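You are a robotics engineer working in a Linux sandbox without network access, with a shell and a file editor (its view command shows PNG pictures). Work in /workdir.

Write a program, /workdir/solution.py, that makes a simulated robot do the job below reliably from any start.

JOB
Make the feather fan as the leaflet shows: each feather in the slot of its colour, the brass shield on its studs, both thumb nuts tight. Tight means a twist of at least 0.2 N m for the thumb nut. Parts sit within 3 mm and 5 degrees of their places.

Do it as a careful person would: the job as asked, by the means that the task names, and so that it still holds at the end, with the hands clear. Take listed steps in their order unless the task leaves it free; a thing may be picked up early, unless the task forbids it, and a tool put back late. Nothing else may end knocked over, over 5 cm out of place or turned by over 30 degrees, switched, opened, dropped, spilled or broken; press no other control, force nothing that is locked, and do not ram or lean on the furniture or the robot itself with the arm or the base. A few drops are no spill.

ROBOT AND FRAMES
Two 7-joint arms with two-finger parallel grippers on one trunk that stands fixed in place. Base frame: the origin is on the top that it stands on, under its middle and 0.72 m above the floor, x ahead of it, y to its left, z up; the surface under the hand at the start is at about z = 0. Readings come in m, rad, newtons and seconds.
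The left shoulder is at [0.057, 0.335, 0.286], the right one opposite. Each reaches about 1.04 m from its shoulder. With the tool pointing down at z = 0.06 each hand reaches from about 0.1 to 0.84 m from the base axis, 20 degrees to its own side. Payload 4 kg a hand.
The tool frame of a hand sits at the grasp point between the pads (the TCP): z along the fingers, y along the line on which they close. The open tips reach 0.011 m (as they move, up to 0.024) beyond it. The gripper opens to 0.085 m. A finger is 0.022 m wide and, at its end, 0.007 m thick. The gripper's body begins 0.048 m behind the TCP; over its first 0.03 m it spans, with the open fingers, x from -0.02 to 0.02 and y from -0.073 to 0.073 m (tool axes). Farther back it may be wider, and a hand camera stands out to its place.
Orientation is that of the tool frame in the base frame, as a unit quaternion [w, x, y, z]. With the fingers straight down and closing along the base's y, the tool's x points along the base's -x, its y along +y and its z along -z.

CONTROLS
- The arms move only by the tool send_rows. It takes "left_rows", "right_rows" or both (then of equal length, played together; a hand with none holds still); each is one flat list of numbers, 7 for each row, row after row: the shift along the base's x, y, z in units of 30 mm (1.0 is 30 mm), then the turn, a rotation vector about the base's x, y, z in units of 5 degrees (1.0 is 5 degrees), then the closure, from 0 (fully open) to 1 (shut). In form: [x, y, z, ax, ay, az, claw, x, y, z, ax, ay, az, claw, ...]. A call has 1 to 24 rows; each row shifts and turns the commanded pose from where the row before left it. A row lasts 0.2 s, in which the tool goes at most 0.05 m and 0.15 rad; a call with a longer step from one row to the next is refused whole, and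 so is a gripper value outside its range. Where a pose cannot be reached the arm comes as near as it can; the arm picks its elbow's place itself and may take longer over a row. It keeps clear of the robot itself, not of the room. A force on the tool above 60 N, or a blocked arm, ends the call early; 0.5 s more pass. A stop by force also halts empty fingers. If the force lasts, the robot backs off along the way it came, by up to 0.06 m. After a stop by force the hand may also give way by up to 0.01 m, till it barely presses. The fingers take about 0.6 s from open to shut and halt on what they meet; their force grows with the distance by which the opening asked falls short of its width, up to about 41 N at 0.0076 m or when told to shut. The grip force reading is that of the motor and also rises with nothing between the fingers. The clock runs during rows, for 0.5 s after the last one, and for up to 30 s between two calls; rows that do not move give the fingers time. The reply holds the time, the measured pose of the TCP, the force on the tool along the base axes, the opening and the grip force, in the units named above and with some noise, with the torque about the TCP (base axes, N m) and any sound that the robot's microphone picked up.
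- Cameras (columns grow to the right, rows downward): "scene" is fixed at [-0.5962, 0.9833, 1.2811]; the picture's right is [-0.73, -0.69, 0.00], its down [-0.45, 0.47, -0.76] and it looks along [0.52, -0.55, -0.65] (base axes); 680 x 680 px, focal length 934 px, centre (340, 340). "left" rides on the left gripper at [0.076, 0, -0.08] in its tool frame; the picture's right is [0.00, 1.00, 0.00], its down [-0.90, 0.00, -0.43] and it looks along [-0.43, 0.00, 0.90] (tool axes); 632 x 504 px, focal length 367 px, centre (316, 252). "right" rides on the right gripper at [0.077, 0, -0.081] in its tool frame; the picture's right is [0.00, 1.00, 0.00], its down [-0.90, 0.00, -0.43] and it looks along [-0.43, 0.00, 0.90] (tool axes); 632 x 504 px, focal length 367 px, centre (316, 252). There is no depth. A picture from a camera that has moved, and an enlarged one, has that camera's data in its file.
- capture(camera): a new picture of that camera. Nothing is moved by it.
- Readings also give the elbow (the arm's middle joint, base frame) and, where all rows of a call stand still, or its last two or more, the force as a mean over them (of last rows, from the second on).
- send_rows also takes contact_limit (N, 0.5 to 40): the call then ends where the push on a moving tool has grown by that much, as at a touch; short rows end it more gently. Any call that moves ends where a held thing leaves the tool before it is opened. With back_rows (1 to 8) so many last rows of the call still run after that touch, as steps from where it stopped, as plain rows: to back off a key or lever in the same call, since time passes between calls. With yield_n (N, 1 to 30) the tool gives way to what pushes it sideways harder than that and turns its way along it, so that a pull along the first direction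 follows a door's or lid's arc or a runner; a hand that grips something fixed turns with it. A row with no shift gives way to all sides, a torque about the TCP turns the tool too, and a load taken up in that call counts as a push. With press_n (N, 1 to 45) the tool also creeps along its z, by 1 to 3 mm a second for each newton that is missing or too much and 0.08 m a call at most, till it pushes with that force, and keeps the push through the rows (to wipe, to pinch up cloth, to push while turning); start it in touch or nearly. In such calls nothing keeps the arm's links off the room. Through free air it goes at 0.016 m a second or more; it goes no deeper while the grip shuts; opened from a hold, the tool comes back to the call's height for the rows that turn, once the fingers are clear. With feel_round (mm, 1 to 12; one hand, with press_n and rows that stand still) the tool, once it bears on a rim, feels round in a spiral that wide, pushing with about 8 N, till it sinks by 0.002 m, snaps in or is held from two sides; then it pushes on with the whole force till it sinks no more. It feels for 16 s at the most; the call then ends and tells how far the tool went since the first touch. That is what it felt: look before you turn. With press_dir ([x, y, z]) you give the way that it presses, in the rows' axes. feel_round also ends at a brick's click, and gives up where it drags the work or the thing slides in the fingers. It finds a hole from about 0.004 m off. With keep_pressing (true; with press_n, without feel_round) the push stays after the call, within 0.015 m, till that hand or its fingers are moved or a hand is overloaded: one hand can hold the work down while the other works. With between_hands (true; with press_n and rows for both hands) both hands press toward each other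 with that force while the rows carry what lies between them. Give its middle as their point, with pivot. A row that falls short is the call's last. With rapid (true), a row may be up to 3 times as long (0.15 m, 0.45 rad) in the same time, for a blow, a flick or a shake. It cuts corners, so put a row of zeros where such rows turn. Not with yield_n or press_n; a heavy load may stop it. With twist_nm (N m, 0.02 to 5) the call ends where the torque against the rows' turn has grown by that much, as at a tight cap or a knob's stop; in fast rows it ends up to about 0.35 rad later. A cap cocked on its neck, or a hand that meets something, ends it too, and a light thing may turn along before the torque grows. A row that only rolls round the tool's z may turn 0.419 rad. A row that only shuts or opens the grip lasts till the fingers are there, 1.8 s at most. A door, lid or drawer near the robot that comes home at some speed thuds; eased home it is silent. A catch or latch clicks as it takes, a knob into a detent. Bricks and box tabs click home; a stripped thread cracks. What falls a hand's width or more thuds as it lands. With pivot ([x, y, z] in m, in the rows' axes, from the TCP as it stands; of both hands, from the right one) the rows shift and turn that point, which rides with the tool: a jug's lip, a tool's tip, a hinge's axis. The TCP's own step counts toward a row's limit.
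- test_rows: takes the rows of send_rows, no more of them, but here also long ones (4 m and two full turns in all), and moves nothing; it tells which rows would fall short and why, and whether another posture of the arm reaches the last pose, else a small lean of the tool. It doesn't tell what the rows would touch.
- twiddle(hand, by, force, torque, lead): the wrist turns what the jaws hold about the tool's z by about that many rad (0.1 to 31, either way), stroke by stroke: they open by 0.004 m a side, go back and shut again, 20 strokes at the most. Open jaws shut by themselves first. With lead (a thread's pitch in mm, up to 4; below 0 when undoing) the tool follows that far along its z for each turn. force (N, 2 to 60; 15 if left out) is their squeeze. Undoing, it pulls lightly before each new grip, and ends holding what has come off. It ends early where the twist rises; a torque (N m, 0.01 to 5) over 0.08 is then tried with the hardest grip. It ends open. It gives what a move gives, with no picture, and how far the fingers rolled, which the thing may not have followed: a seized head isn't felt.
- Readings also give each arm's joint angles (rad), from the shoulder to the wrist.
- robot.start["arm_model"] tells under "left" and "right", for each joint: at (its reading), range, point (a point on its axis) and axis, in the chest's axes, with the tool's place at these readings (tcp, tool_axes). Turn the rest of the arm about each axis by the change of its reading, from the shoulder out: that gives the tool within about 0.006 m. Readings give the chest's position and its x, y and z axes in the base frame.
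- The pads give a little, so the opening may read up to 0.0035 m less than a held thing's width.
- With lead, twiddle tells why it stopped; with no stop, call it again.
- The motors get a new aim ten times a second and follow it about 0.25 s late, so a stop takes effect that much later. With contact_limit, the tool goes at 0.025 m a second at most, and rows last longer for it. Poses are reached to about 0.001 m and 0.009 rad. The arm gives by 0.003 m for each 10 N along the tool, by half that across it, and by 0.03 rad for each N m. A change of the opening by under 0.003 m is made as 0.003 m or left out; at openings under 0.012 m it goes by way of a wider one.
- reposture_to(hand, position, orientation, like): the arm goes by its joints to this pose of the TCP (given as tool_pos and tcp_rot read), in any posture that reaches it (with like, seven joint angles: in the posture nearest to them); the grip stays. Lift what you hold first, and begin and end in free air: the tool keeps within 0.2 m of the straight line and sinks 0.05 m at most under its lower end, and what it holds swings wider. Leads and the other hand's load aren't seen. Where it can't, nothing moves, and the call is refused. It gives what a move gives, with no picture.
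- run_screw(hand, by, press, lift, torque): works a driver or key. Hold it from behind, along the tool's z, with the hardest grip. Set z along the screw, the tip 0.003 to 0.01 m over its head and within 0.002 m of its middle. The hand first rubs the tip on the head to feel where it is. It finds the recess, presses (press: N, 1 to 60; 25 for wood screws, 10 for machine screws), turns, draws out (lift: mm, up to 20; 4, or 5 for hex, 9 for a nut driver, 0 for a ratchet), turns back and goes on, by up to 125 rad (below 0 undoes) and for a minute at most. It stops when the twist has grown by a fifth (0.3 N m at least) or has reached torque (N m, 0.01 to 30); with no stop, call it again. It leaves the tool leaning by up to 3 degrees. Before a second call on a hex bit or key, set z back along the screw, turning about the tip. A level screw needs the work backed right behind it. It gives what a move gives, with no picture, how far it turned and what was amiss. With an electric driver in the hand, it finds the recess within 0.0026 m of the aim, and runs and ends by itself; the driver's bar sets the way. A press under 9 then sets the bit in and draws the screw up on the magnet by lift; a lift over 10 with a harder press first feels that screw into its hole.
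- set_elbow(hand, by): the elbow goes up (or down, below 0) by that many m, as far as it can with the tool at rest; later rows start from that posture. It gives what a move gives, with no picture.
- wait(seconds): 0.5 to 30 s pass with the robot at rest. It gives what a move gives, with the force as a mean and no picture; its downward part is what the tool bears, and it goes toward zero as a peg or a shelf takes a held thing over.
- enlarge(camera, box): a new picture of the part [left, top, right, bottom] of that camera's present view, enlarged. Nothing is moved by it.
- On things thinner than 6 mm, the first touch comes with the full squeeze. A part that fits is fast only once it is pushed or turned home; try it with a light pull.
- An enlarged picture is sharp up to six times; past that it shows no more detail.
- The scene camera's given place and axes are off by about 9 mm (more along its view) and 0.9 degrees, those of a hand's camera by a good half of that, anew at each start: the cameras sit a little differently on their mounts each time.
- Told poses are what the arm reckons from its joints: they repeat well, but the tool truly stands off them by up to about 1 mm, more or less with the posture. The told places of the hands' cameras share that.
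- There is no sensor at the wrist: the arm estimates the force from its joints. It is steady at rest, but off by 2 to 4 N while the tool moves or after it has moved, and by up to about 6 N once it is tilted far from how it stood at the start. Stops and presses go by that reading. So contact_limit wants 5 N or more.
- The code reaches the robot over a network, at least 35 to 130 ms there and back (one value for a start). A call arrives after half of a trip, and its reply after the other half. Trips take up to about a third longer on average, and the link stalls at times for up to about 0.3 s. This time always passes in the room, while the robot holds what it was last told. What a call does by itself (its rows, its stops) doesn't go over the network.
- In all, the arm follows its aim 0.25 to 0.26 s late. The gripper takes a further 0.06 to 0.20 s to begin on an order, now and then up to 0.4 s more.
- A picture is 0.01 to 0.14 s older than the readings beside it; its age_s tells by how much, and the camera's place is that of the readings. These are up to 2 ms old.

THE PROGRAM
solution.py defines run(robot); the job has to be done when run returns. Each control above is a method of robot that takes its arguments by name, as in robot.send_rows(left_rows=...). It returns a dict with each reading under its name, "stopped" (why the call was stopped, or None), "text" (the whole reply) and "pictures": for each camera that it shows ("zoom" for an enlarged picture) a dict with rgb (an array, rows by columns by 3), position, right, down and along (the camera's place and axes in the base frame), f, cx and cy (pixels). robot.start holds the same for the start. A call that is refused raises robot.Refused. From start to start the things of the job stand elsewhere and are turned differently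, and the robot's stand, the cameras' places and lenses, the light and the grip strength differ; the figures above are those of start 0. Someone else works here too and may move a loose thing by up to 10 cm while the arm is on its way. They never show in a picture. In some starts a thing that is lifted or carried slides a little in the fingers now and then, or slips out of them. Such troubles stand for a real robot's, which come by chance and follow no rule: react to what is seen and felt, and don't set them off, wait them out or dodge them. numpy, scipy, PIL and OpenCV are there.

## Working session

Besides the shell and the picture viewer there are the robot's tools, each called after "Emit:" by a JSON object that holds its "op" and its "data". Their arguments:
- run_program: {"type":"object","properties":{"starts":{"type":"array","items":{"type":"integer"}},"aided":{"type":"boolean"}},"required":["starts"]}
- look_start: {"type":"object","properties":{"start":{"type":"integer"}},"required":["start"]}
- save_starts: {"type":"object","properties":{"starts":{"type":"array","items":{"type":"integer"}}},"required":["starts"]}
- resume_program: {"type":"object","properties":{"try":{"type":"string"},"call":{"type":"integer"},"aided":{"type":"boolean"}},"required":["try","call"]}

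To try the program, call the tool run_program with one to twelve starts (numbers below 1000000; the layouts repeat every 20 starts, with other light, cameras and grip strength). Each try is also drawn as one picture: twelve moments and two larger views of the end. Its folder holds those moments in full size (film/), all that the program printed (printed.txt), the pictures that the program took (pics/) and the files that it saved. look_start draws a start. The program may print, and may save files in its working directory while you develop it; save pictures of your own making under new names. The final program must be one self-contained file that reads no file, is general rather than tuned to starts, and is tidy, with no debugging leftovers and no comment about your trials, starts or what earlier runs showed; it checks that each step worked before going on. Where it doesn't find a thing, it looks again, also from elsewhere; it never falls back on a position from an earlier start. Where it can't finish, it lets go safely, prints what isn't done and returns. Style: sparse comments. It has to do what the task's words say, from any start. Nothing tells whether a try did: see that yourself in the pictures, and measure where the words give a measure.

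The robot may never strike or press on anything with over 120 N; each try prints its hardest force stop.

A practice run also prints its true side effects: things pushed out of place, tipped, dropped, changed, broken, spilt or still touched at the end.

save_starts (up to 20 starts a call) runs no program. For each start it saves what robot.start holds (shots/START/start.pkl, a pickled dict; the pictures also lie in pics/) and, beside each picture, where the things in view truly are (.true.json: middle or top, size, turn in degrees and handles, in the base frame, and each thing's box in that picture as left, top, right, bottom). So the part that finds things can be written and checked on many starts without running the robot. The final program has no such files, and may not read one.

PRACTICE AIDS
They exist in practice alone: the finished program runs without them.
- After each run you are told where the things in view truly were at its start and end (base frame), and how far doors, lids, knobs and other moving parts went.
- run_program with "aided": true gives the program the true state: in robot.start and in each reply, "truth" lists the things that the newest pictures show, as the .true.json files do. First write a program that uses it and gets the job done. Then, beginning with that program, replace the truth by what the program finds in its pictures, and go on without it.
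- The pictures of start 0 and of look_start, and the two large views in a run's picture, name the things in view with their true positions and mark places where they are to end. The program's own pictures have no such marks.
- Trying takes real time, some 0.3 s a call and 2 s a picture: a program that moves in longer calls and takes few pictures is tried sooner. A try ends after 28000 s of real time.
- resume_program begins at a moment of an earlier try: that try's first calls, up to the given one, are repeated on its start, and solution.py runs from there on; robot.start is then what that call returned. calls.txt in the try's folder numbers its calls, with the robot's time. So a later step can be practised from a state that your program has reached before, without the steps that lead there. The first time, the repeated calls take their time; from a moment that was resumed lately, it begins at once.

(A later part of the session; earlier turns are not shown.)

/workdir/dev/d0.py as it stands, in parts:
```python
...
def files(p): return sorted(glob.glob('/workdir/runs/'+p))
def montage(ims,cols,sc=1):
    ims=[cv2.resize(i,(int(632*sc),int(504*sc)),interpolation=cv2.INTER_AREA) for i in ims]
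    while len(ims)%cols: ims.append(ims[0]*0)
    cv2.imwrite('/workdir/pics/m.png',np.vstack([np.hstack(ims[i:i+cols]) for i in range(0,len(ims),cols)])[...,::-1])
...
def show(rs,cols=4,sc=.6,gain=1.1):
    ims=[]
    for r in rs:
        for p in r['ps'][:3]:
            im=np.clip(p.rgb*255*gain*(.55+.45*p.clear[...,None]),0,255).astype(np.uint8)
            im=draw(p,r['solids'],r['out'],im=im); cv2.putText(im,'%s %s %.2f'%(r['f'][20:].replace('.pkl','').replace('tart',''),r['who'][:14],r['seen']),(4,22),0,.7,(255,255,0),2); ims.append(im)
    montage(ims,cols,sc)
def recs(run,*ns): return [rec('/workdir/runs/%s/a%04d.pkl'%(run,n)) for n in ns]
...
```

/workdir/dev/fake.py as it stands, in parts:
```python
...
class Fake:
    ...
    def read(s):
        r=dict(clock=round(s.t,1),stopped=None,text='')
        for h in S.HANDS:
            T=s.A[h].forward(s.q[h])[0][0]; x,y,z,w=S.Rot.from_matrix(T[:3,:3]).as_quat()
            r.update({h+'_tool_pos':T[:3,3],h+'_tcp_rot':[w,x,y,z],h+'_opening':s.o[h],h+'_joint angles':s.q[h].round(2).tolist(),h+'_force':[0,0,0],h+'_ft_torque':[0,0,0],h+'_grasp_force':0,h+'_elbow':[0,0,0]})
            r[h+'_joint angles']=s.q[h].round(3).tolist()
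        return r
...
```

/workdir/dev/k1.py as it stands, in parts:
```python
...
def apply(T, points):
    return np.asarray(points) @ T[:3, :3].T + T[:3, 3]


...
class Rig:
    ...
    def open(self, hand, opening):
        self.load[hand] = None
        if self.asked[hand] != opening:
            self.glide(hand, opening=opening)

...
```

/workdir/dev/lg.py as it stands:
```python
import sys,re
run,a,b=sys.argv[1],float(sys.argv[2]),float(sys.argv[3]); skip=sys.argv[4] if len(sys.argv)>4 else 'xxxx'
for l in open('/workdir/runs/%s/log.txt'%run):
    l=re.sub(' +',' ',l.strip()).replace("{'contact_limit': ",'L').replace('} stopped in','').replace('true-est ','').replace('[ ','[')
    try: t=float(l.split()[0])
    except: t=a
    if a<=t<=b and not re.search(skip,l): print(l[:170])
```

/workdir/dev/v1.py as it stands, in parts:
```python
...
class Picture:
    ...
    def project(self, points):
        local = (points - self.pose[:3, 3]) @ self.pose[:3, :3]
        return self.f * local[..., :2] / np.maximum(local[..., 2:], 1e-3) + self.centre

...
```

```bash
cd /workdir/dev; python lg.py 021_start38 340 390 "route|sight_tang" ; cat > c17.py <<'E'
exec(open('d0.py').read())
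show(recs('021_start36',58,59,60)+recs('021_start38',79,80)+recs('021_start39',*[int(a) for a in sys.argv[1:]]),3,.9,1.5)
E
python lg.py 021_start39 380 720 "route|sight_tang|share|REFUSED" | cut -c1-140; grep -c REFUSED ../runs/021_start39/log.txt
```

```text
349.9 induced (7, 1)
352.0 search find_hole<sight_socket shade [('0.41', 300, 266, 32)]
352.0 align 72 sight_socket<insert 0.46 [0. -0. 0.1 0. 0. 0. ]
352.0 held [2.3 8.3 0.1] yaw -90.0 tilt 6 o 0.0116
353.4 stop L10 row 8 ( F [-0.5, -1.3, 0.2] o 0.0116
357.0 search find_hole<sight_socket shade [('0.40', 299, 266, 32)]
357.0 align 75 sight_socket<insert 0.47 [0.2 -0. 0.2 0. 0. 0. ]
357.0 held [2.5 8.2 -0.5] yaw -90.0 tilt 6 o 0.0116
358.4 stop L10 row 7 ( F [-0.1, -1.7, -1.4] o 0.0116
362.0 search find_hole<sight_socket shade [('0.39', 300, 266, 32)]
362.0 align 78 sight_socket<insert 0.46 [0.2 0.2 0.2 0. 0. 0. ]
362.0 held [2.2 7.6 -0.3] yaw -90.0 tilt 6 o 0.0116
365.9 stop L9 row 4 ( F [0.4, -1.3, -0.7] o 0.0116
367.2 rock from 9.6
372.0 rocked to -0.6 [1.0, -6.0, 6.3]
372.7 IN u=-0.6
377.2 align 79 sight_collar<deliver 0.28 [-0.4 -0.1 -1. 0. 0. 0. ]
377.2 share 0.44 yellow
377.2 DONE [0.7 1.9 0. ] yaw -90.0 tilt 2
377.2 ## yellow [299.0, 265.0] -> 32 right (45, 35) call 210 real 528
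389.2 align 80 sight_collar<transfer 0.22 [-3.1 0.3 -0.2 0. 0. 0. ]
389.2 share 0.00 yellow
389.2 MISHAP sight_collar the yellow feather is not where it should be [0.0151, 0.0205]
389.2 # let_go call 215 real 539
385.6 # follow_foot call 185 real 518
402.3 search find_foot<sight_dots green [('0.84', 309, 85, 0)]
402.3 align 62 sight_dots<follow_foot 0.54 [0.7 -0.3 -0.6 0.3 0.2 -0.3]
402.3 # fill call 190 real 532
402.3 ## yellow [298.0, -296.0] -> -32 left (-15, 25) call 190 real 547
433.3 align 63 sight_collar<transfer 0.49 [0.8 -0.6 -0. 0. 0. 0. ]
437.2 seized left (-15, 25) 0.0116 28.7
442.5 induced (-7, -1)
444.9 align 68 sight_socket<insert 0.33 [-0.6 -0.7 -0.4 0. 0. -0. ]
444.9 held [10.7 -3.7 -1.6] yaw -90.0 tilt 35 o 0.0116
448.9 stop L9 row 4 ( F [2.8, -0.5, 1.8] o 0.0116
450.1 rock from 13.7
455.5 rocked to 11.7 [-1.0, -3.2, 6.7]
459.2 align 71 sight_socket<insert 0.31 [-0.7 -0.5 -0.3 0. 0. -0. ]
459.2 held [11.8 -3.9 6.6] yaw -91.0 tilt 36 o 0.0116
463.1 stop L9 row 4 ( F [0.7, 1.6, 0.2] o 0.0116
464.4 rock from 12.4
469.8 rocked to 11.5 [1.2, -6.1, 9.9]
473.4 align 74 sight_socket<insert 0.33 [-0.5 -0.4 -0.2 0. 0. -0. ]
473.4 held [14.1 -5.3 12.2] yaw -94.0 tilt 44 o 0.0116
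479.1 IN u=-1.8
483.5 align 75 sight_collar<deliver 0.05 [0. 0.1 -0.9 0. 0. -0. ]
483.5 MISHAP sight_collar the yellow feather is not where it should be [0.0152, 0.0851]
483.5 # let_go call 229 real 675
487.5 # follow_foot call 231 real 678
504.6 search find_foot<sight_dots green [('0.84', 310, 85, 0)]
504.6 align 76 sight_dots<follow_foot 0.54 [0.4 -0.3 -0.8 0.2 0.1 -0.4]
504.6 # fill call 236 real 695
504.6 # recover call 236 real 695
512.1 search find_standing<recover yellow [('0.64', 295, 20, 32), ('0.51', 381, -259, 32), ('0.51', 200, -273, 32), ('0.50', 344, -43, 32)]
512.1 align 77 recover<fill 0.23 [3.2 2. 0.1 -0.8 -0.3 2.1]
512.1 # adopt call 242 real 703
512.1 ## yellow [295.0, 20.0] -> -32 left (15, 30) call 242 real 717
544.0 align 78 sight_collar<transfer 0.14 [2.7 1.1 0.1 0. 0. 0. ]
547.7 MISHAP seize_feather the left hand missed its grip [0.0, 0.0851]
547.7 # let_go call 250 real 745
551.6 # follow_foot call 252 real 749
567.1 search find_foot<sight_dots green [('0.82', 309, 85, 0)]
567.1 align 79 sight_dots<follow_foot 0.52 [0.5 -0.4 -0.6 0.2 0. -0.2]
567.1 # fill call 257 real 762
567.1 # recover call 257 real 762
589.7 search find_standing<recover yellow [('0.75', 384, -263, 32), ('0.61', 301, 26, 32), ('0.54', 329, -7, 32), ('0.40', 213, 253, 32)]
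589.7 search find_feather<recover yellow [('1.10', 298, 28, 44), ('0.89', 298, 29, 35), ('0.81', 313, -1, 77), ('0.68', 321, 1, 47), ('0.62'
589.7 align 80 recover<fill 0.44 [2.7 -1.2 -3. 0.6 -3.9 1.3]
589.7 align 81 recover<fill 0.25 [0.1 -0.3 0.2 -1.2 1.1 -4.6]
589.7 align 82 recover<fill 0.22 [2.2 0.6 -0.8 -1.8 -0.8 -3.2]
589.7 align 83 recover<fill 0.26 [0. 3.6 1.3 -0.6 0.4 -0.4]
589.7 align 84 recover<fill 0.26 [2.8 0.3 2.1 -1.7 -4. 3.4]
620.8 search examine<recover yellow [('1.07', 296, 27, 46)]
620.8 align 85 examine<recover 0.38 [2.8 1.2 0.5 2.2 -5.8 9.4]
620.8 align 86 examine<recover 0.38 [0.1 -0. 0.1 0. -0.2 0.1]
620.8 examined [297.4 29. 39.6 46.7 85.4 -36.5] [0.8 -0.9 -2.3] yaw -143.0 tilt 95
620.8 # pick_up call 275 real 814
620.8 MISHAP pick_up the yellow feather lies out of reach [0.0158, 0.0851]
620.8 # let_go call 275 real 814
622.2 # follow_foot call 276 real 815
625.5 search find_foot<sight_dots green [('0.83', 309, 85, 0)]
625.5 align 87 sight_dots<follow_foot 0.52 [0.5 -0.4 -0.7 0.3 0. -0.6]
625.5 # fill call 278 real 819
625.5 # recover call 278 real 819
633.4 search find_standing<recover yellow [('0.61', 298, 21, 32), ('0.47', 320, -10, 32), ('0.45', 337, -49, 32), ('0.45', 201, -283, 32)]
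633.4 align 88 recover<fill 0.20 [2.5 2.1 1.7 1.6 -0.4 -2.8]
633.4 # adopt call 284 real 828
633.4 ## yellow [298.0, 21.0] -> [301.0, 265.0] right (15, 30) call 284 real 840
652.5 align 89 sight_collar<transfer 0.12 [0.7 1.4 0.1 0. 0. 0. ]
656.4 MISHAP seize_feather the right hand missed its grip [0.0158, 0.0]
656.4 # let_go call 290 real 860
660.5 # follow_foot call 292 real 864
664.3 search find_foot<sight_dots green [('0.20', 333, 85, 1)]
664.3 # fill call 294 real 867
664.3 # recover call 294 real 867
685.8 search find_standing<recover yellow [('0.68', 382, -261, 32), ('0.63', 302, 25, 32), ('0.53', 326, -7, 32), ('0.46', 212, 252, 32)]
685.8 search find_feather<recover yellow [('1.11', 301, 28, 42), ('1.02', 300, 30, 39), ('0.90', 299, 29, 35), ('0.76', 301, 27, 42), ('0.76
685.8 align 90 recover<fill 0.43 [2.3 -0.9 -4.7 0. -3.7 2.4]
685.8 align 91 recover<fill 0.33 [2.7 0.2 -2. -2.6 0.9 -3.1]
685.8 align 92 recover<fill 0.27 [-1.3 0.9 1. -0.2 2. 3.7]
685.8 align 93 recover<fill 0.28 [-2. -3.1 1.3 1.1 3. 2.8]
685.8 align 94 recover<fill 0.23 [-3.5 1.4 2.3 0.6 2.7 -2.9]
685.8 align 95 recover<fill 0.25 [1.8 0.9 1.9 1.5 -3.1 1.8]
717.9 search examine<recover yellow [('1.07', 298, 28, 47)]
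717.9 align 96 examine<recover 0.41 [4.1 0.4 -3. 0.6 -7.3 -4.7]
717.9 align 97 examine<recover 0.41 [-0. 0. -0. -0.1 -0.2 -0.2]
717.9 examined [297.1 32.6 40.2 48.9 84.7 -41.4] [1.3 -0.7 1.2] yaw -147.0 tilt 95
717.9 # pick_up call 312 real 918
717.9 MISHAP pick_up the yellow feather lies out of reach [0.0158, 0.0158]
717.9 END -40 red [4.6 -5.5 -0.6] yaw -90.0 tilt 44
717.9 END -24 green [4.4 -6.2 -1.4] yaw -90.0 tilt 28
717.9 END -8 brown [-3.8 -5.1 -1.9] yaw -90.0 tilt 12
717.9 END 8 brown [4. 4.3 -2.1] yaw -90.0 tilt 12
717.9 END 24 green [-3.2 4.5 -2.2] yaw -90.0 tilt 28
717.9 END 40 red [3.6 4.8 -1.2] yaw -90.0 tilt 44
717.9 END -32 yellow [-7.4 -62.9 -46.2] yaw -147.0 tilt 95
717.9 END -16 blue [-26.2 -288.3 36. ] yaw -90.0 tilt 2
717.9 END 0 white [53.3 -413.3 -49.5] yaw -90.0 tilt 0
717.9 END 16 blue [-26.2 -326.4 -140.3] yaw -90.0 tilt 2
717.9 END 32 yellow [-7.4 -92.5 -143.3] yaw -147.0 tilt 95
717.9 END [('marble fan foot', [0.31, 0.085, 0.045], -90.0, 0), ('brass shield', [0.215, -0.29, 0.044], -90.0, 0), ('thumb nut', [0.215, 0.2
717.9 real 920
0
```

```bash
cd /workdir/dev; python c17.py 74; ls ../runs/021_start36/film | head -20; sed -n 165,182p ../runs/021_start36/calls.txt | tr '\n' ';'
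```

```text
00_0s.png
01_57s.png
02_94s.png
03_157s.png
04_221s.png
05_309s.png
06_439s.png
07_624s.png
08_882s.png
09_1044s.png
10_1232s.png
11_1319s.png
165 335.3 s send_rows;166 335.4 s enlarge;167 335.9 s enlarge;168 336.8 s send_rows;169 339.1 s send_rows;170 340.8 s send_rows;171 345.2 s send_rows;172 346.1 s send_rows;173 347.6 s send_rows;174 350.5 s send_rows;175 350.6 s enlarge;176 351.6 s send_rows;177 354.0 s reposture_to;178 355.2 s reposture_to;179 355.2 s enlarge;180 356.2 s send_rows;181 359.2 s send_rows;182 361.7 s reposture_to;
```

View /workdir/pics/m.png

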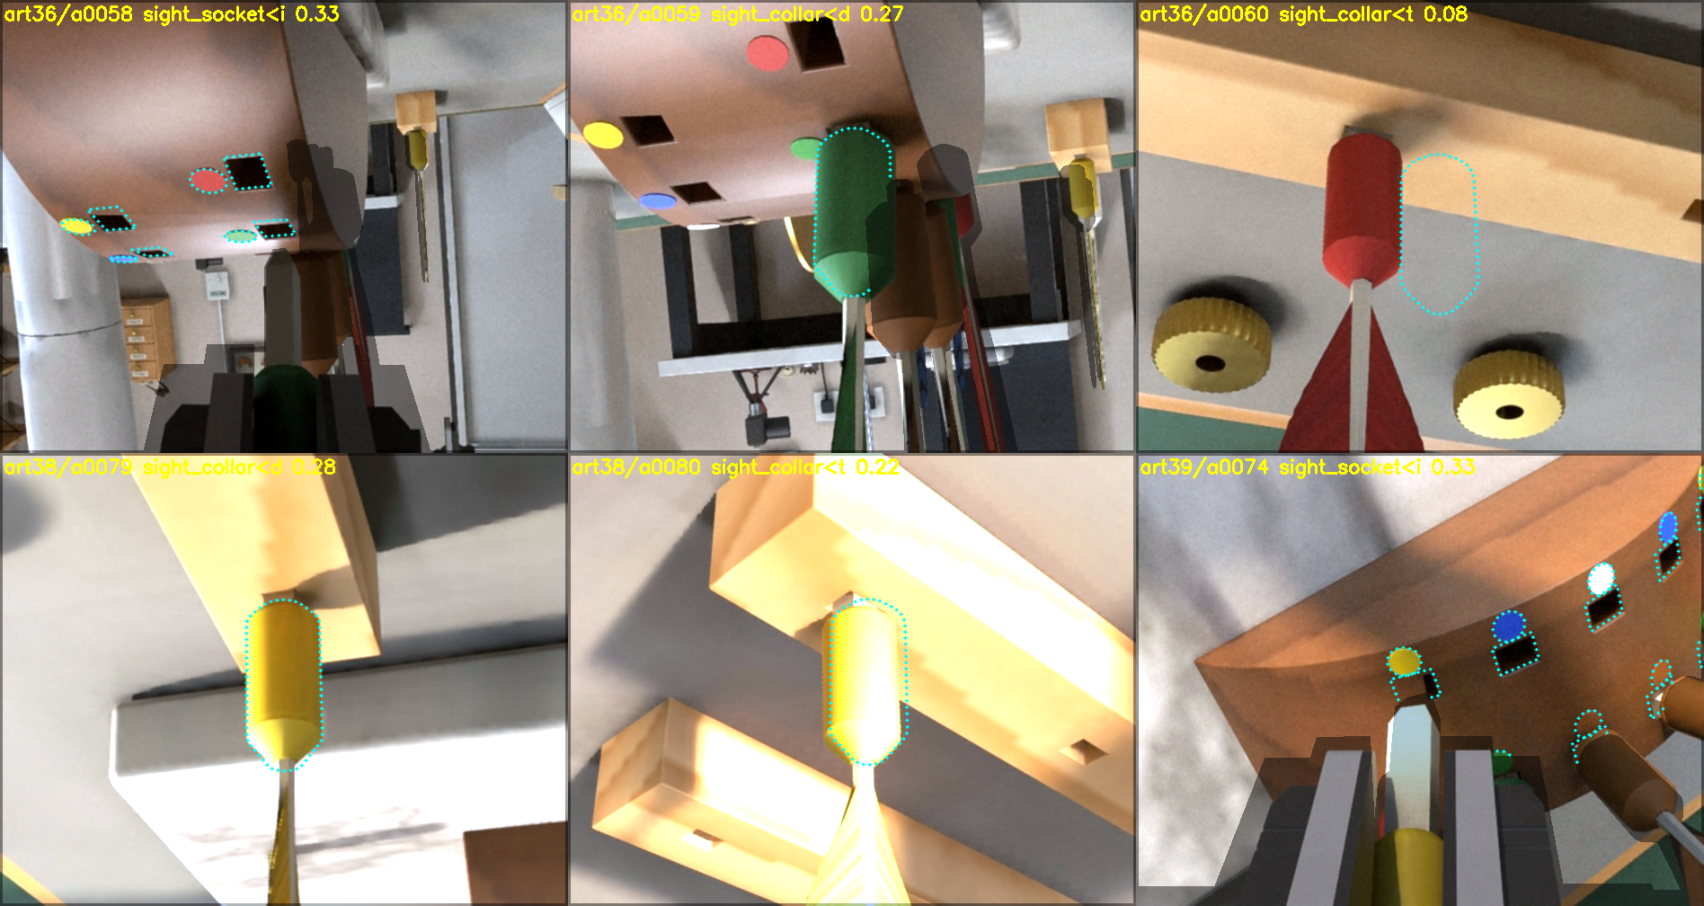

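```bash
cd /workdir/dev
cat > c24.py <<'E'
exec(open('d0.py').read())
r,=recs('021_start38',80); p=r['ps'][0]
u=p.project(apply(r['out'],.015*Z)).astype(int)
print(np.c_[(p.rgb[u[1],u[0]-50:u[0]+50:8]).round(2),cv2.cvtColor(p.rgb[u[1]:u[1]+1,u[0]-50:u[0]+50:8],cv2.COLOR_RGB2HSV)[0].round(2)])
fs=[f for f in files('021_start38/pics/*.png')]; print(len(fs))
import json
sel=[f for f in fs if 212<=int(os.path.basename(f)[:3])<=235]; print([os.path.basename(f) for f in sel])
montage([cv2.imread(f)[...,::-1] for f in (fs[3:6]+sel)[:9]],3,.9)
E
python c24.py
```

```text
[[ 0.48  0.37  0.2  36.    0.57  0.48]
 [ 0.57  0.42  0.09 41.71  0.84  0.57]
 [ 0.83  0.66  0.15 45.1   0.81  0.83]
 [ 0.86  0.8   0.28 53.39  0.67  0.86]
 [ 0.86  0.88  0.41 62.33  0.53  0.88]
 [ 0.86  0.94  0.52 71.61  0.45  0.94]
 [ 0.86  0.96  0.6  76.71  0.37  0.96]
 [ 0.85  0.97  0.66 82.06  0.32  0.97]
 [ 0.86  0.97  0.67 82.15  0.31  0.97]
 [ 0.86  0.96  0.64 78.33  0.34  0.96]
 [ 0.86  0.94  0.52 71.21  0.44  0.94]
 [ 0.83  0.61  0.38 31.22  0.54  0.83]
 [ 0.81  0.59  0.35 31.2   0.56  0.81]]
182
['219_zoom.png', '221_zoom.png', '222_zoom.png', '227_zoom.png', '228_zoom.png', '233_zoom.png', '234_zoom.png']
```

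```bash
cd /workdir/dev && wc -l k1.py w1.py v1.py v2.py j0.py j1.py && cat build.sh && cat k1.py
```

```text
  360 k1.py
   72 w1.py
  234 v1.py
  145 v2.py
   73 j0.py
  562 j1.py
 1446 total
#!/bin/sh
# build.sh [extra dev files]: without arguments gives the final program
cd /workdir/dev; cat k1.py w1.py v1.py v2.py j0.py j1.py "$@" > /workdir/solution.py; python -m pyflakes /workdir/solution.py 2>/dev/null; python -c "import ast;ast.parse(open('/workdir/solution.py').read())"; wc -l /workdir/solution.py
"""Builds the feather fan: the long row, the short row, the shield, the two thumb nuts."""
from collections import Counter, namedtuple
from functools import cache
from heapq import heappop, heappush
from itertools import count, islice, product

import cv2
import numpy as np
from scipy.ndimage import gaussian_filter1d
from scipy.optimize import least_squares
from scipy.sparse.csgraph import shortest_path
from scipy.spatial import ConvexHull
from scipy.spatial.distance import cdist
from scipy.spatial.transform import Rotation as Rot

HANDS = ('left', 'right')
OTHER = {'left': 'right', 'right': 'left'}
SIDE = {'left': 1, 'right': -1}
X, Y, Z = np.eye(3)
inv = np.linalg.inv
norm = np.linalg.norm


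class Mishap(Exception):
    """A step did not work."""


# ---- geometry

def unit(v):
    return v / norm(v, axis=-1, keepdims=True)


def frame(R=np.eye(3), p=(0, 0, 0)):
    T = np.eye(4)
    T[:3, :3], T[:3, 3] = R, p
    return T


def shift(x=0., y=0., z=0.):
    return frame(p=(x, y, z))


def turn(axis, deg):
    return frame(Rot.from_rotvec(np.radians(deg) * axis).as_matrix())


def nudge(v):
    return frame(Rot.from_rotvec(v[3:6]).as_matrix(), v[:3])


def apply(T, points):
    return np.asarray(points) @ T[:3, :3].T + T[:3, 3]


def pointing(heading, tilt):
    """Tool leaning by tilt from the vertical, its fingers toward heading, its camera underneath."""
    return turn(Z, heading) @ turn(Y, 180 - tilt)


def balls(points, radius):
    points = np.reshape(points, (-1, 3))
    return np.c_[points, np.broadcast_to(radius, len(points))]


def rod(a, b, radius, n):
    return balls(np.linspace(a, b, n), radius)


def slab(xs, ys, top, radius):
    axes = [np.linspace(a + radius, b - radius, int((b - a) / radius / 1.4) + 1) for a, b in (xs, ys)]
    return balls(np.stack(np.meshgrid(*axes, top - radius), -1), radius)


def placed(T, shape):
    return np.c_[apply(T, shape[:, :3]), shape[:, 3]]


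def ball_gap(centres, radii, shape):
    """Least distance, up to 5 cm, between each set of balls and a shape."""
    gaps, radii = [], np.reshape(radii, (-1, 1))
    for points in centres:
        low, high = (points - radii).min(0) - .05, (points + radii).max(0) + .05
        near = shape[((shape[:, :3] + shape[:, 3:] > low) & (shape[:, :3] - shape[:, 3:] < high)).all(1)]
        gaps.append((cdist(points, near[:, :3]) - near[:, 3] - radii).min(initial=.05))
    return np.array(gaps)


# ---- the robot's body

MAST = np.vstack([rod((0, 0, .03), (0, 0, .09), .055, 2), rod((-.07, 0, .1), (.09, 0, .1), .035, 6),
                  rod((0, 0, .09), (-.144, 0, .715), .028, 20), rod((-.144, 0, .715), (-.14, 0, .87), .035, 5),
                  rod((-.14, 0, .87), (0, 0, .83), .07, 4)])
LINK_RADII = np.repeat([.05, .052, .048, .045], [6, 12, 10, 4])
HAND_BALLS = np.array([[0, 0, -.02, .07], [.02, 0, -.08, .09], [.02, 0, -.14, .09]])
CAMERA = frame(np.c_[Y, unit(np.array([-.9, 0, -.43])), unit(np.array([-.43, 0, .9]))], (.076, 0, -.08))


def fingertip(opening):
    return np.sqrt(.0575 ** 2 - (opening / 2 - .0055) ** 2) - .033


def hand_boxes(opening):
    h, tip = opening / 2, fingertip(opening)
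    finger = [(.011, h, h + .0065, tip - .006, tip),
              (.011, h, h + .013, tip - .0375, tip - .006),
              (.0135, h, h + .022, tip - .046, tip - .0375),
              (.0195, max(0, h - .012), h + .032, tip - .064, tip - .046),
              (.0195, 0, max(.052, h + .031), tip - .078, tip - .064),
              (.0195, 0, max(.063, h + .028), -.095, tip - .078)]
    boxes = [(-x, x, *sorted((s * a, s * b)), c, d) for x, a, b, c, d in finger for s in (-1, 1)]
    boxes += [(-.0375, .0375, -.0425, .0425, -.15, -.075), (-.055, -.03, -.02, .02, -.125, -.083),
              (.03, .1, -.047, .047, -.125, -.078), (-.045, .085, -.05, .05, -.185, -.125)]
    return np.reshape(boxes, (-1, 3, 2))


def hand_gap(T, opening, shape, floor):
    """Least distance between the hand, at each of the poses T, and a set of balls."""
    boxes = hand_boxes(opening)
    middle, half = boxes.mean(2), np.diff(boxes)[..., 0] / 2
    T = np.reshape(T, (-1, 4, 4))
    local = (shape[:, :3] - T[:, None, :3, 3]) @ T[:, :3, :3]
    i, j = np.nonzero((np.abs(local - [.02, 0, -.08]) - shape[:, 3:] < [.11, .105, .135]).all(2))
    d = np.abs(local[i, j, None] - middle) - half
    d = norm(np.maximum(d, 0), axis=2) + np.minimum(d.max(2), 0)
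    gap = (T[:, 2, :3] @ middle.T - np.abs(T[:, 2, :3]) @ half.T).min(1) + T[:, 2, 3] - floor
    np.minimum.at(gap, i, d.min(1) - shape[j, 3])
    return np.minimum(gap, .03)


class Arm:
    """Kinematics of one arm, for many postures at once."""

    def __init__(self, start, hand):
        model, chest = start['arm_model'][hand], np.array(start['chest position'])
        self.at, self.axis = np.array(model['at']), unit(np.array(model['axis']))
        self.low, self.high = np.array(model['range']).T
        self.point = np.array(model['point']) + chest
        self.tool = frame(Rot.from_matrix(np.array(model['tool_axes']).T).as_matrix(), model['tcp'] + chest)
        self.cross = np.array([np.cross(np.eye(3), a) for a in self.axis])
        self.seeds = np.random.default_rng(0).uniform(self.low, self.high, (96, 7)) * [1, .5, 1, 1, 1, .8, 1]

    def forward(self, q):
        d = (np.atleast_2d(q) - self.at)[..., None, None]
        turns = np.eye(3) + np.sin(d) * self.cross + (1 - np.cos(d)) * (self.cross @ self.cross)
        T = np.tile(np.eye(4), (len(d), 1, 1))
        points, axes = np.empty((2, len(d), 7, 3))
        R, t = T[:, :3, :3], T[:, :3, 3]
        for i in range(7):
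            points[:, i], axes[:, i] = R @ self.point[i] + t, R @ self.axis[i]
            R = R @ turns[:, i]
            t = points[:, i] - R @ self.point[i]
        T[:, :3, :3], T[:, :3, 3] = R, t
        T = T @ self.tool
        return T, points, np.concatenate([np.cross(axes, T[:, None, :3, 3] - points), .3 * axes], 2)

    def inverse(self, goal, q, steps=20):
        q = np.array(np.atleast_2d(q), float)
        for _ in range(steps):
            T, _, J = self.forward(q)
            spin = Rot.from_matrix(goal[..., :3, :3] @ T[:, :3, :3].transpose(0, 2, 1)).as_rotvec()
            error = np.c_[goal[..., :3, 3] - T[:, :3, 3], .3 * spin]
            good = norm(error, axis=1) < 1e-4
            if good.all():
                break
            dq = (J @ np.linalg.solve(J.transpose(0, 2, 1) @ J + 1e-4 * np.eye(6), error[..., None]))[..., 0]
            q += dq * np.minimum(1, .6 / (np.abs(dq).max(1, keepdims=True) + 1e-9))
        return q, good

    def ease(self, q):
        """1 where every joint is far enough from its stops for the arm to follow rows calmly."""
        slack = np.minimum(q - self.low, self.high - q)
        return (slack / [.4, .4, .4, .12, .4, .3, .4]).min(-1)

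    def agility(self, q):
        return np.linalg.svd(self.forward(q)[2], compute_uv=False)[:, -1] / .06

    def links(self, q):
        T, points, _ = self.forward(q)
        shoulder, elbow, wrist = points[:, 1], points[:, 3], points[:, 5]
        flange = T[:, :3, 3] - .19 * T[:, :3, 2]
        spans = [(shoulder * [1, 1, 0], shoulder, 6), (shoulder, elbow, 12), (elbow, wrist, 10), (wrist, flange, 4)]
        return T, np.concatenate([np.linspace(a, b, n + 1, axis=1)[:, 1:] for a, b, n in spans], 1)


class Load:
    """What a hand holds: its shape, its pose in the tool frame, and how it may be laid on the table."""

    def __init__(self, shape, pose, width, rest):
        self.shape, self.pose, self.width, self.rest = shape, pose, width, rest


class Rig:
    """Both arms, with what they hold."""

    def __init__(self, robot):
        self.robot, self.state = robot, robot.start
        self.arms = {h: Arm(robot.start, h) for h in HANDS}
        self.asked = {h: self.opening(h) for h in HANDS}
        self.load = dict.fromkeys(HANDS)
        self.random = np.random.default_rng(0)

    def joints(self, hand):
        return np.array(self.state[hand + '_joint angles'])

    def pose(self, hand):
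        w, x, y, z = self.state[hand + '_tcp_rot']
        return frame(Rot.from_quat([x, y, z, w]).as_matrix(), self.state[hand + '_tool_pos'])

    def opening(self, hand):
        return self.state[hand + '_opening']

    def body(self, hand, q):
        T, links = self.arms[hand].links(q)
        return np.vstack([balls(links[0], LINK_RADII), [[*links[0, 5], .065]], placed(T[0], HAND_BALLS)])

    def link_gap(self, links, world):
        links, radii = links[:, 8:], LINK_RADII[8:]
        room = np.minimum(links - [-.35, -.9, 0], [.9, .9, 1.4] - links).min(2) - radii
        return np.minimum(ball_gap(links, radii, world), room.min(1)) - .01

    def postures(self, hand, path, world):
        """Postures at the first pose of a path, and for each a grade: 1 if it follows the path with ease."""
        arm = self.arms[hand]
        spans = [norm(apply(T, [0, 0, -.31]) - arm.point[1]) for T in path]
        if min(spans) < .245 or max(spans) > .73:
            return np.zeros((0, 7)), np.zeros(0)
        q, good = arm.inverse(path[0], np.vstack([arm.seeds, self.joints(hand)]))
        q = (q + np.pi) % (2 * np.pi) - np.pi
        q = first = q[good & (arm.ease(q) > .1)]
        grade = np.ones(len(q))
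        for T in path if len(q) else ():
            q, good = arm.inverse(T, q, 8)
            gap = self.link_gap(arm.links(q)[1], world)
            grade = np.min([grade, good, arm.ease(q), arm.agility(q), gap / .015], 0)
        return first[grade > 0], grade[grade > 0]

    def route(self, hand, goal, world):
        """Postures that lead to the goal on straight lines of the joints."""
        arm, start, load = self.arms[hand], self.joints(hand), self.load[hand]
        near = np.vstack([world, self.body(hand, start)[:6]])

        def gaps(q):
            T, links = arm.links(q)
            gap = np.minimum(hand_gap(T, self.opening(hand), near, BOARD), self.link_gap(links, world))
            if load:
                held = apply(load.pose, load.shape[:, :3]) @ T[:, :3, :3].transpose(0, 2, 1) + T[:, None, :3, 3]
                gap = np.min([gap, ball_gap(held, load.shape[:, 3], near), held[..., 2].min(1) - BOARD], 0)
            return gap, T[:, :3, 3]

        end_gaps, ends = gaps([start, goal])

        def free(q):
            gap, p = gaps(q)
            need = (end_gaps - .003 + .1 * norm(p[:, None] - ends, axis=2)).min(1)
            return gap > np.minimum(need, .022), p

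        def passable(a, b, stray):
            for n in (7, int(np.abs(b - a) @ [.7, .7, .5, .5, .35, .35, .1] / .02) + 3):
                ok, p = free(np.linspace(a, b, n))
                line = np.linspace(p[0], p[-1], n)
                if not ok.all() or norm(p - line, axis=1).max() > stray or p[:, 2].min() < line[:, 2].min() - .04:
                    return False
            return True

        if passable(start, goal, .05 if load else .15):
            return [goal]
        for spread, stray in ((.1, .04), (.25, .05), (.5, .08), (.9, .15)):
            t = np.clip(self.random.uniform(-.1, 1.1, (200, 1)), 0, 1)
            via = start + t * (goal - start) + self.random.normal(0, spread, (200, 7)) * self.random.random((200, 1))
            T = arm.forward(via)[0]
            T[:, :3, 3] = ends[0] + t * (ends[1] - ends[0]) + self.random.normal(0, stray / 2, (200, 3))
            T[:, 2, 3] += self.random.uniform(0, .2, 200)
            via = arm.inverse(T, via, 5)[0]
            nodes = np.vstack([start, goal, via[(arm.ease(via) > .1) & (arm.agility(via) > .4) & free(via)[0]]])
            p = arm.forward(nodes)[0][:, :3, 3]
            cost = np.abs(nodes[:, None] - nodes).max(2) + 4 * norm(p[:, None] - p, axis=2) + .3
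            tested = set()
            for _ in range(150):
                before = shortest_path(cost, indices=0, return_predecessors=True)[1]
                if before[1] < 0:
                    break
                way = [1]
                while way[0]:
                    way.insert(0, before[way[0]])
                for edge in zip(way, way[1:]):
                    if edge not in tested and not passable(*nodes[list(edge)], stray if load else .15):
                        cost[edge] = cost[edge[::-1]] = 0
                        break
                    tested.add(edge)
                else:
                    return nodes[way[1:]]
        return None

    def travel(self, hand, path, world, then=None):
        """Brings the tool to the first pose of a path, in a posture that suits it and the path that comes next."""
        arm, world = self.arms[hand], np.vstack([world, self.body(OTHER[hand], self.joints(OTHER[hand]))])
        q, grade = self.postures(hand, path, world)
        if len(q):
            merit = 3 * grade + 2 * arm.forward(q)[1][:, 3, 2] - .1 * np.abs(q[:, [0, 2]]).sum(1)
            merit -= (.6 if self.load[hand] else .25) * np.abs(q - self.joints(hand)).max(1)
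            later, grade = self.postures(hand, then, world) if then else ((), ())
            if len(later):
                merit += (3 * grade - .6 * np.abs(q[:, None] - later).max(2)).max(1)
            q = q[np.argsort(-merit)[:5]]
        for goal in q:
            route = self.route(hand, goal, world)
            if route is not None and all(self.reposture(hand, via) for via in route):
                return
        raise Mishap(f'the {hand} arm finds no way to {np.round(path[0][:3, 3], 2)}')

    def reposture(self, hand, q, splits=2):
        T = self.arms[hand].forward(q)[0][0]
        x, y, z, w = Rot.from_matrix(T[:3, :3]).as_quat().tolist()
        try:
            self.take_in(self.robot.reposture_to(hand=hand, position=T[:3, 3].tolist(), orientation=[w, x, y, z],
                                                 like=q.tolist()))
        except self.robot.Refused:
            return splits > 0 and all(self.reposture(hand, via, splits - 1) for via in ((self.joints(hand) + q) / 2, q))
        return norm(self.pose(hand)[:3, 3] - T[:3, 3]) < .01

    def take_in(self, reply):
        self.state = reply
        for hand, load in self.load.items():
            if load and abs(self.opening(hand) - load.width) > .0018:
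                load.width = self.opening(hand)
                raise Mishap(f'the part slipped in the {hand} hand')

    def send(self, hand, rows, **options):
        claw = np.clip(1 - self.asked[hand] / .085, 0, 1)
        for i in range(0, len(rows), 24):
            flat = [float(v) for row in rows[i:i + 24] for v in (*row, claw)]
            self.take_in(self.robot.send_rows(**{hand + '_rows': flat}, **options))
            if self.state['stopped']:
                return False
        return True

    def glide(self, hand, *poses, step=.015, opening=None, **options):
        """Sets the opening, then goes on straight lines through the poses; False if the move was stopped."""
        rows, here = [], self.pose(hand)
        if opening is not None:
            self.asked[hand], rows = opening, [np.zeros(6)]
        for T in poses:
            move, spin = T[:3, 3] - here[:3, 3], Rot.from_matrix(T[:3, :3] @ here[:3, :3].T).as_rotvec()
            n = int(max(norm(move) / step, norm(spin) / .145)) + 1
            rows += [np.r_[move / .03, spin / np.radians(5)] / n] * n
            here = T
        return self.send(hand, rows, **options)

    def open(self, hand, opening):
        self.load[hand] = None
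        if self.asked[hand] != opening:
            self.glide(hand, opening=opening)

    def seize(self, hand, pose, shape, width, rest):
        self.glide(hand, opening=0)
        if abs(self.opening(hand) - width) > .002:
            raise Mishap(f'the {hand} hand missed its grip')
        self.load[hand] = Load(shape, inv(self.pose(hand)) @ pose, self.opening(hand), rest)
        return self.load[hand]
```

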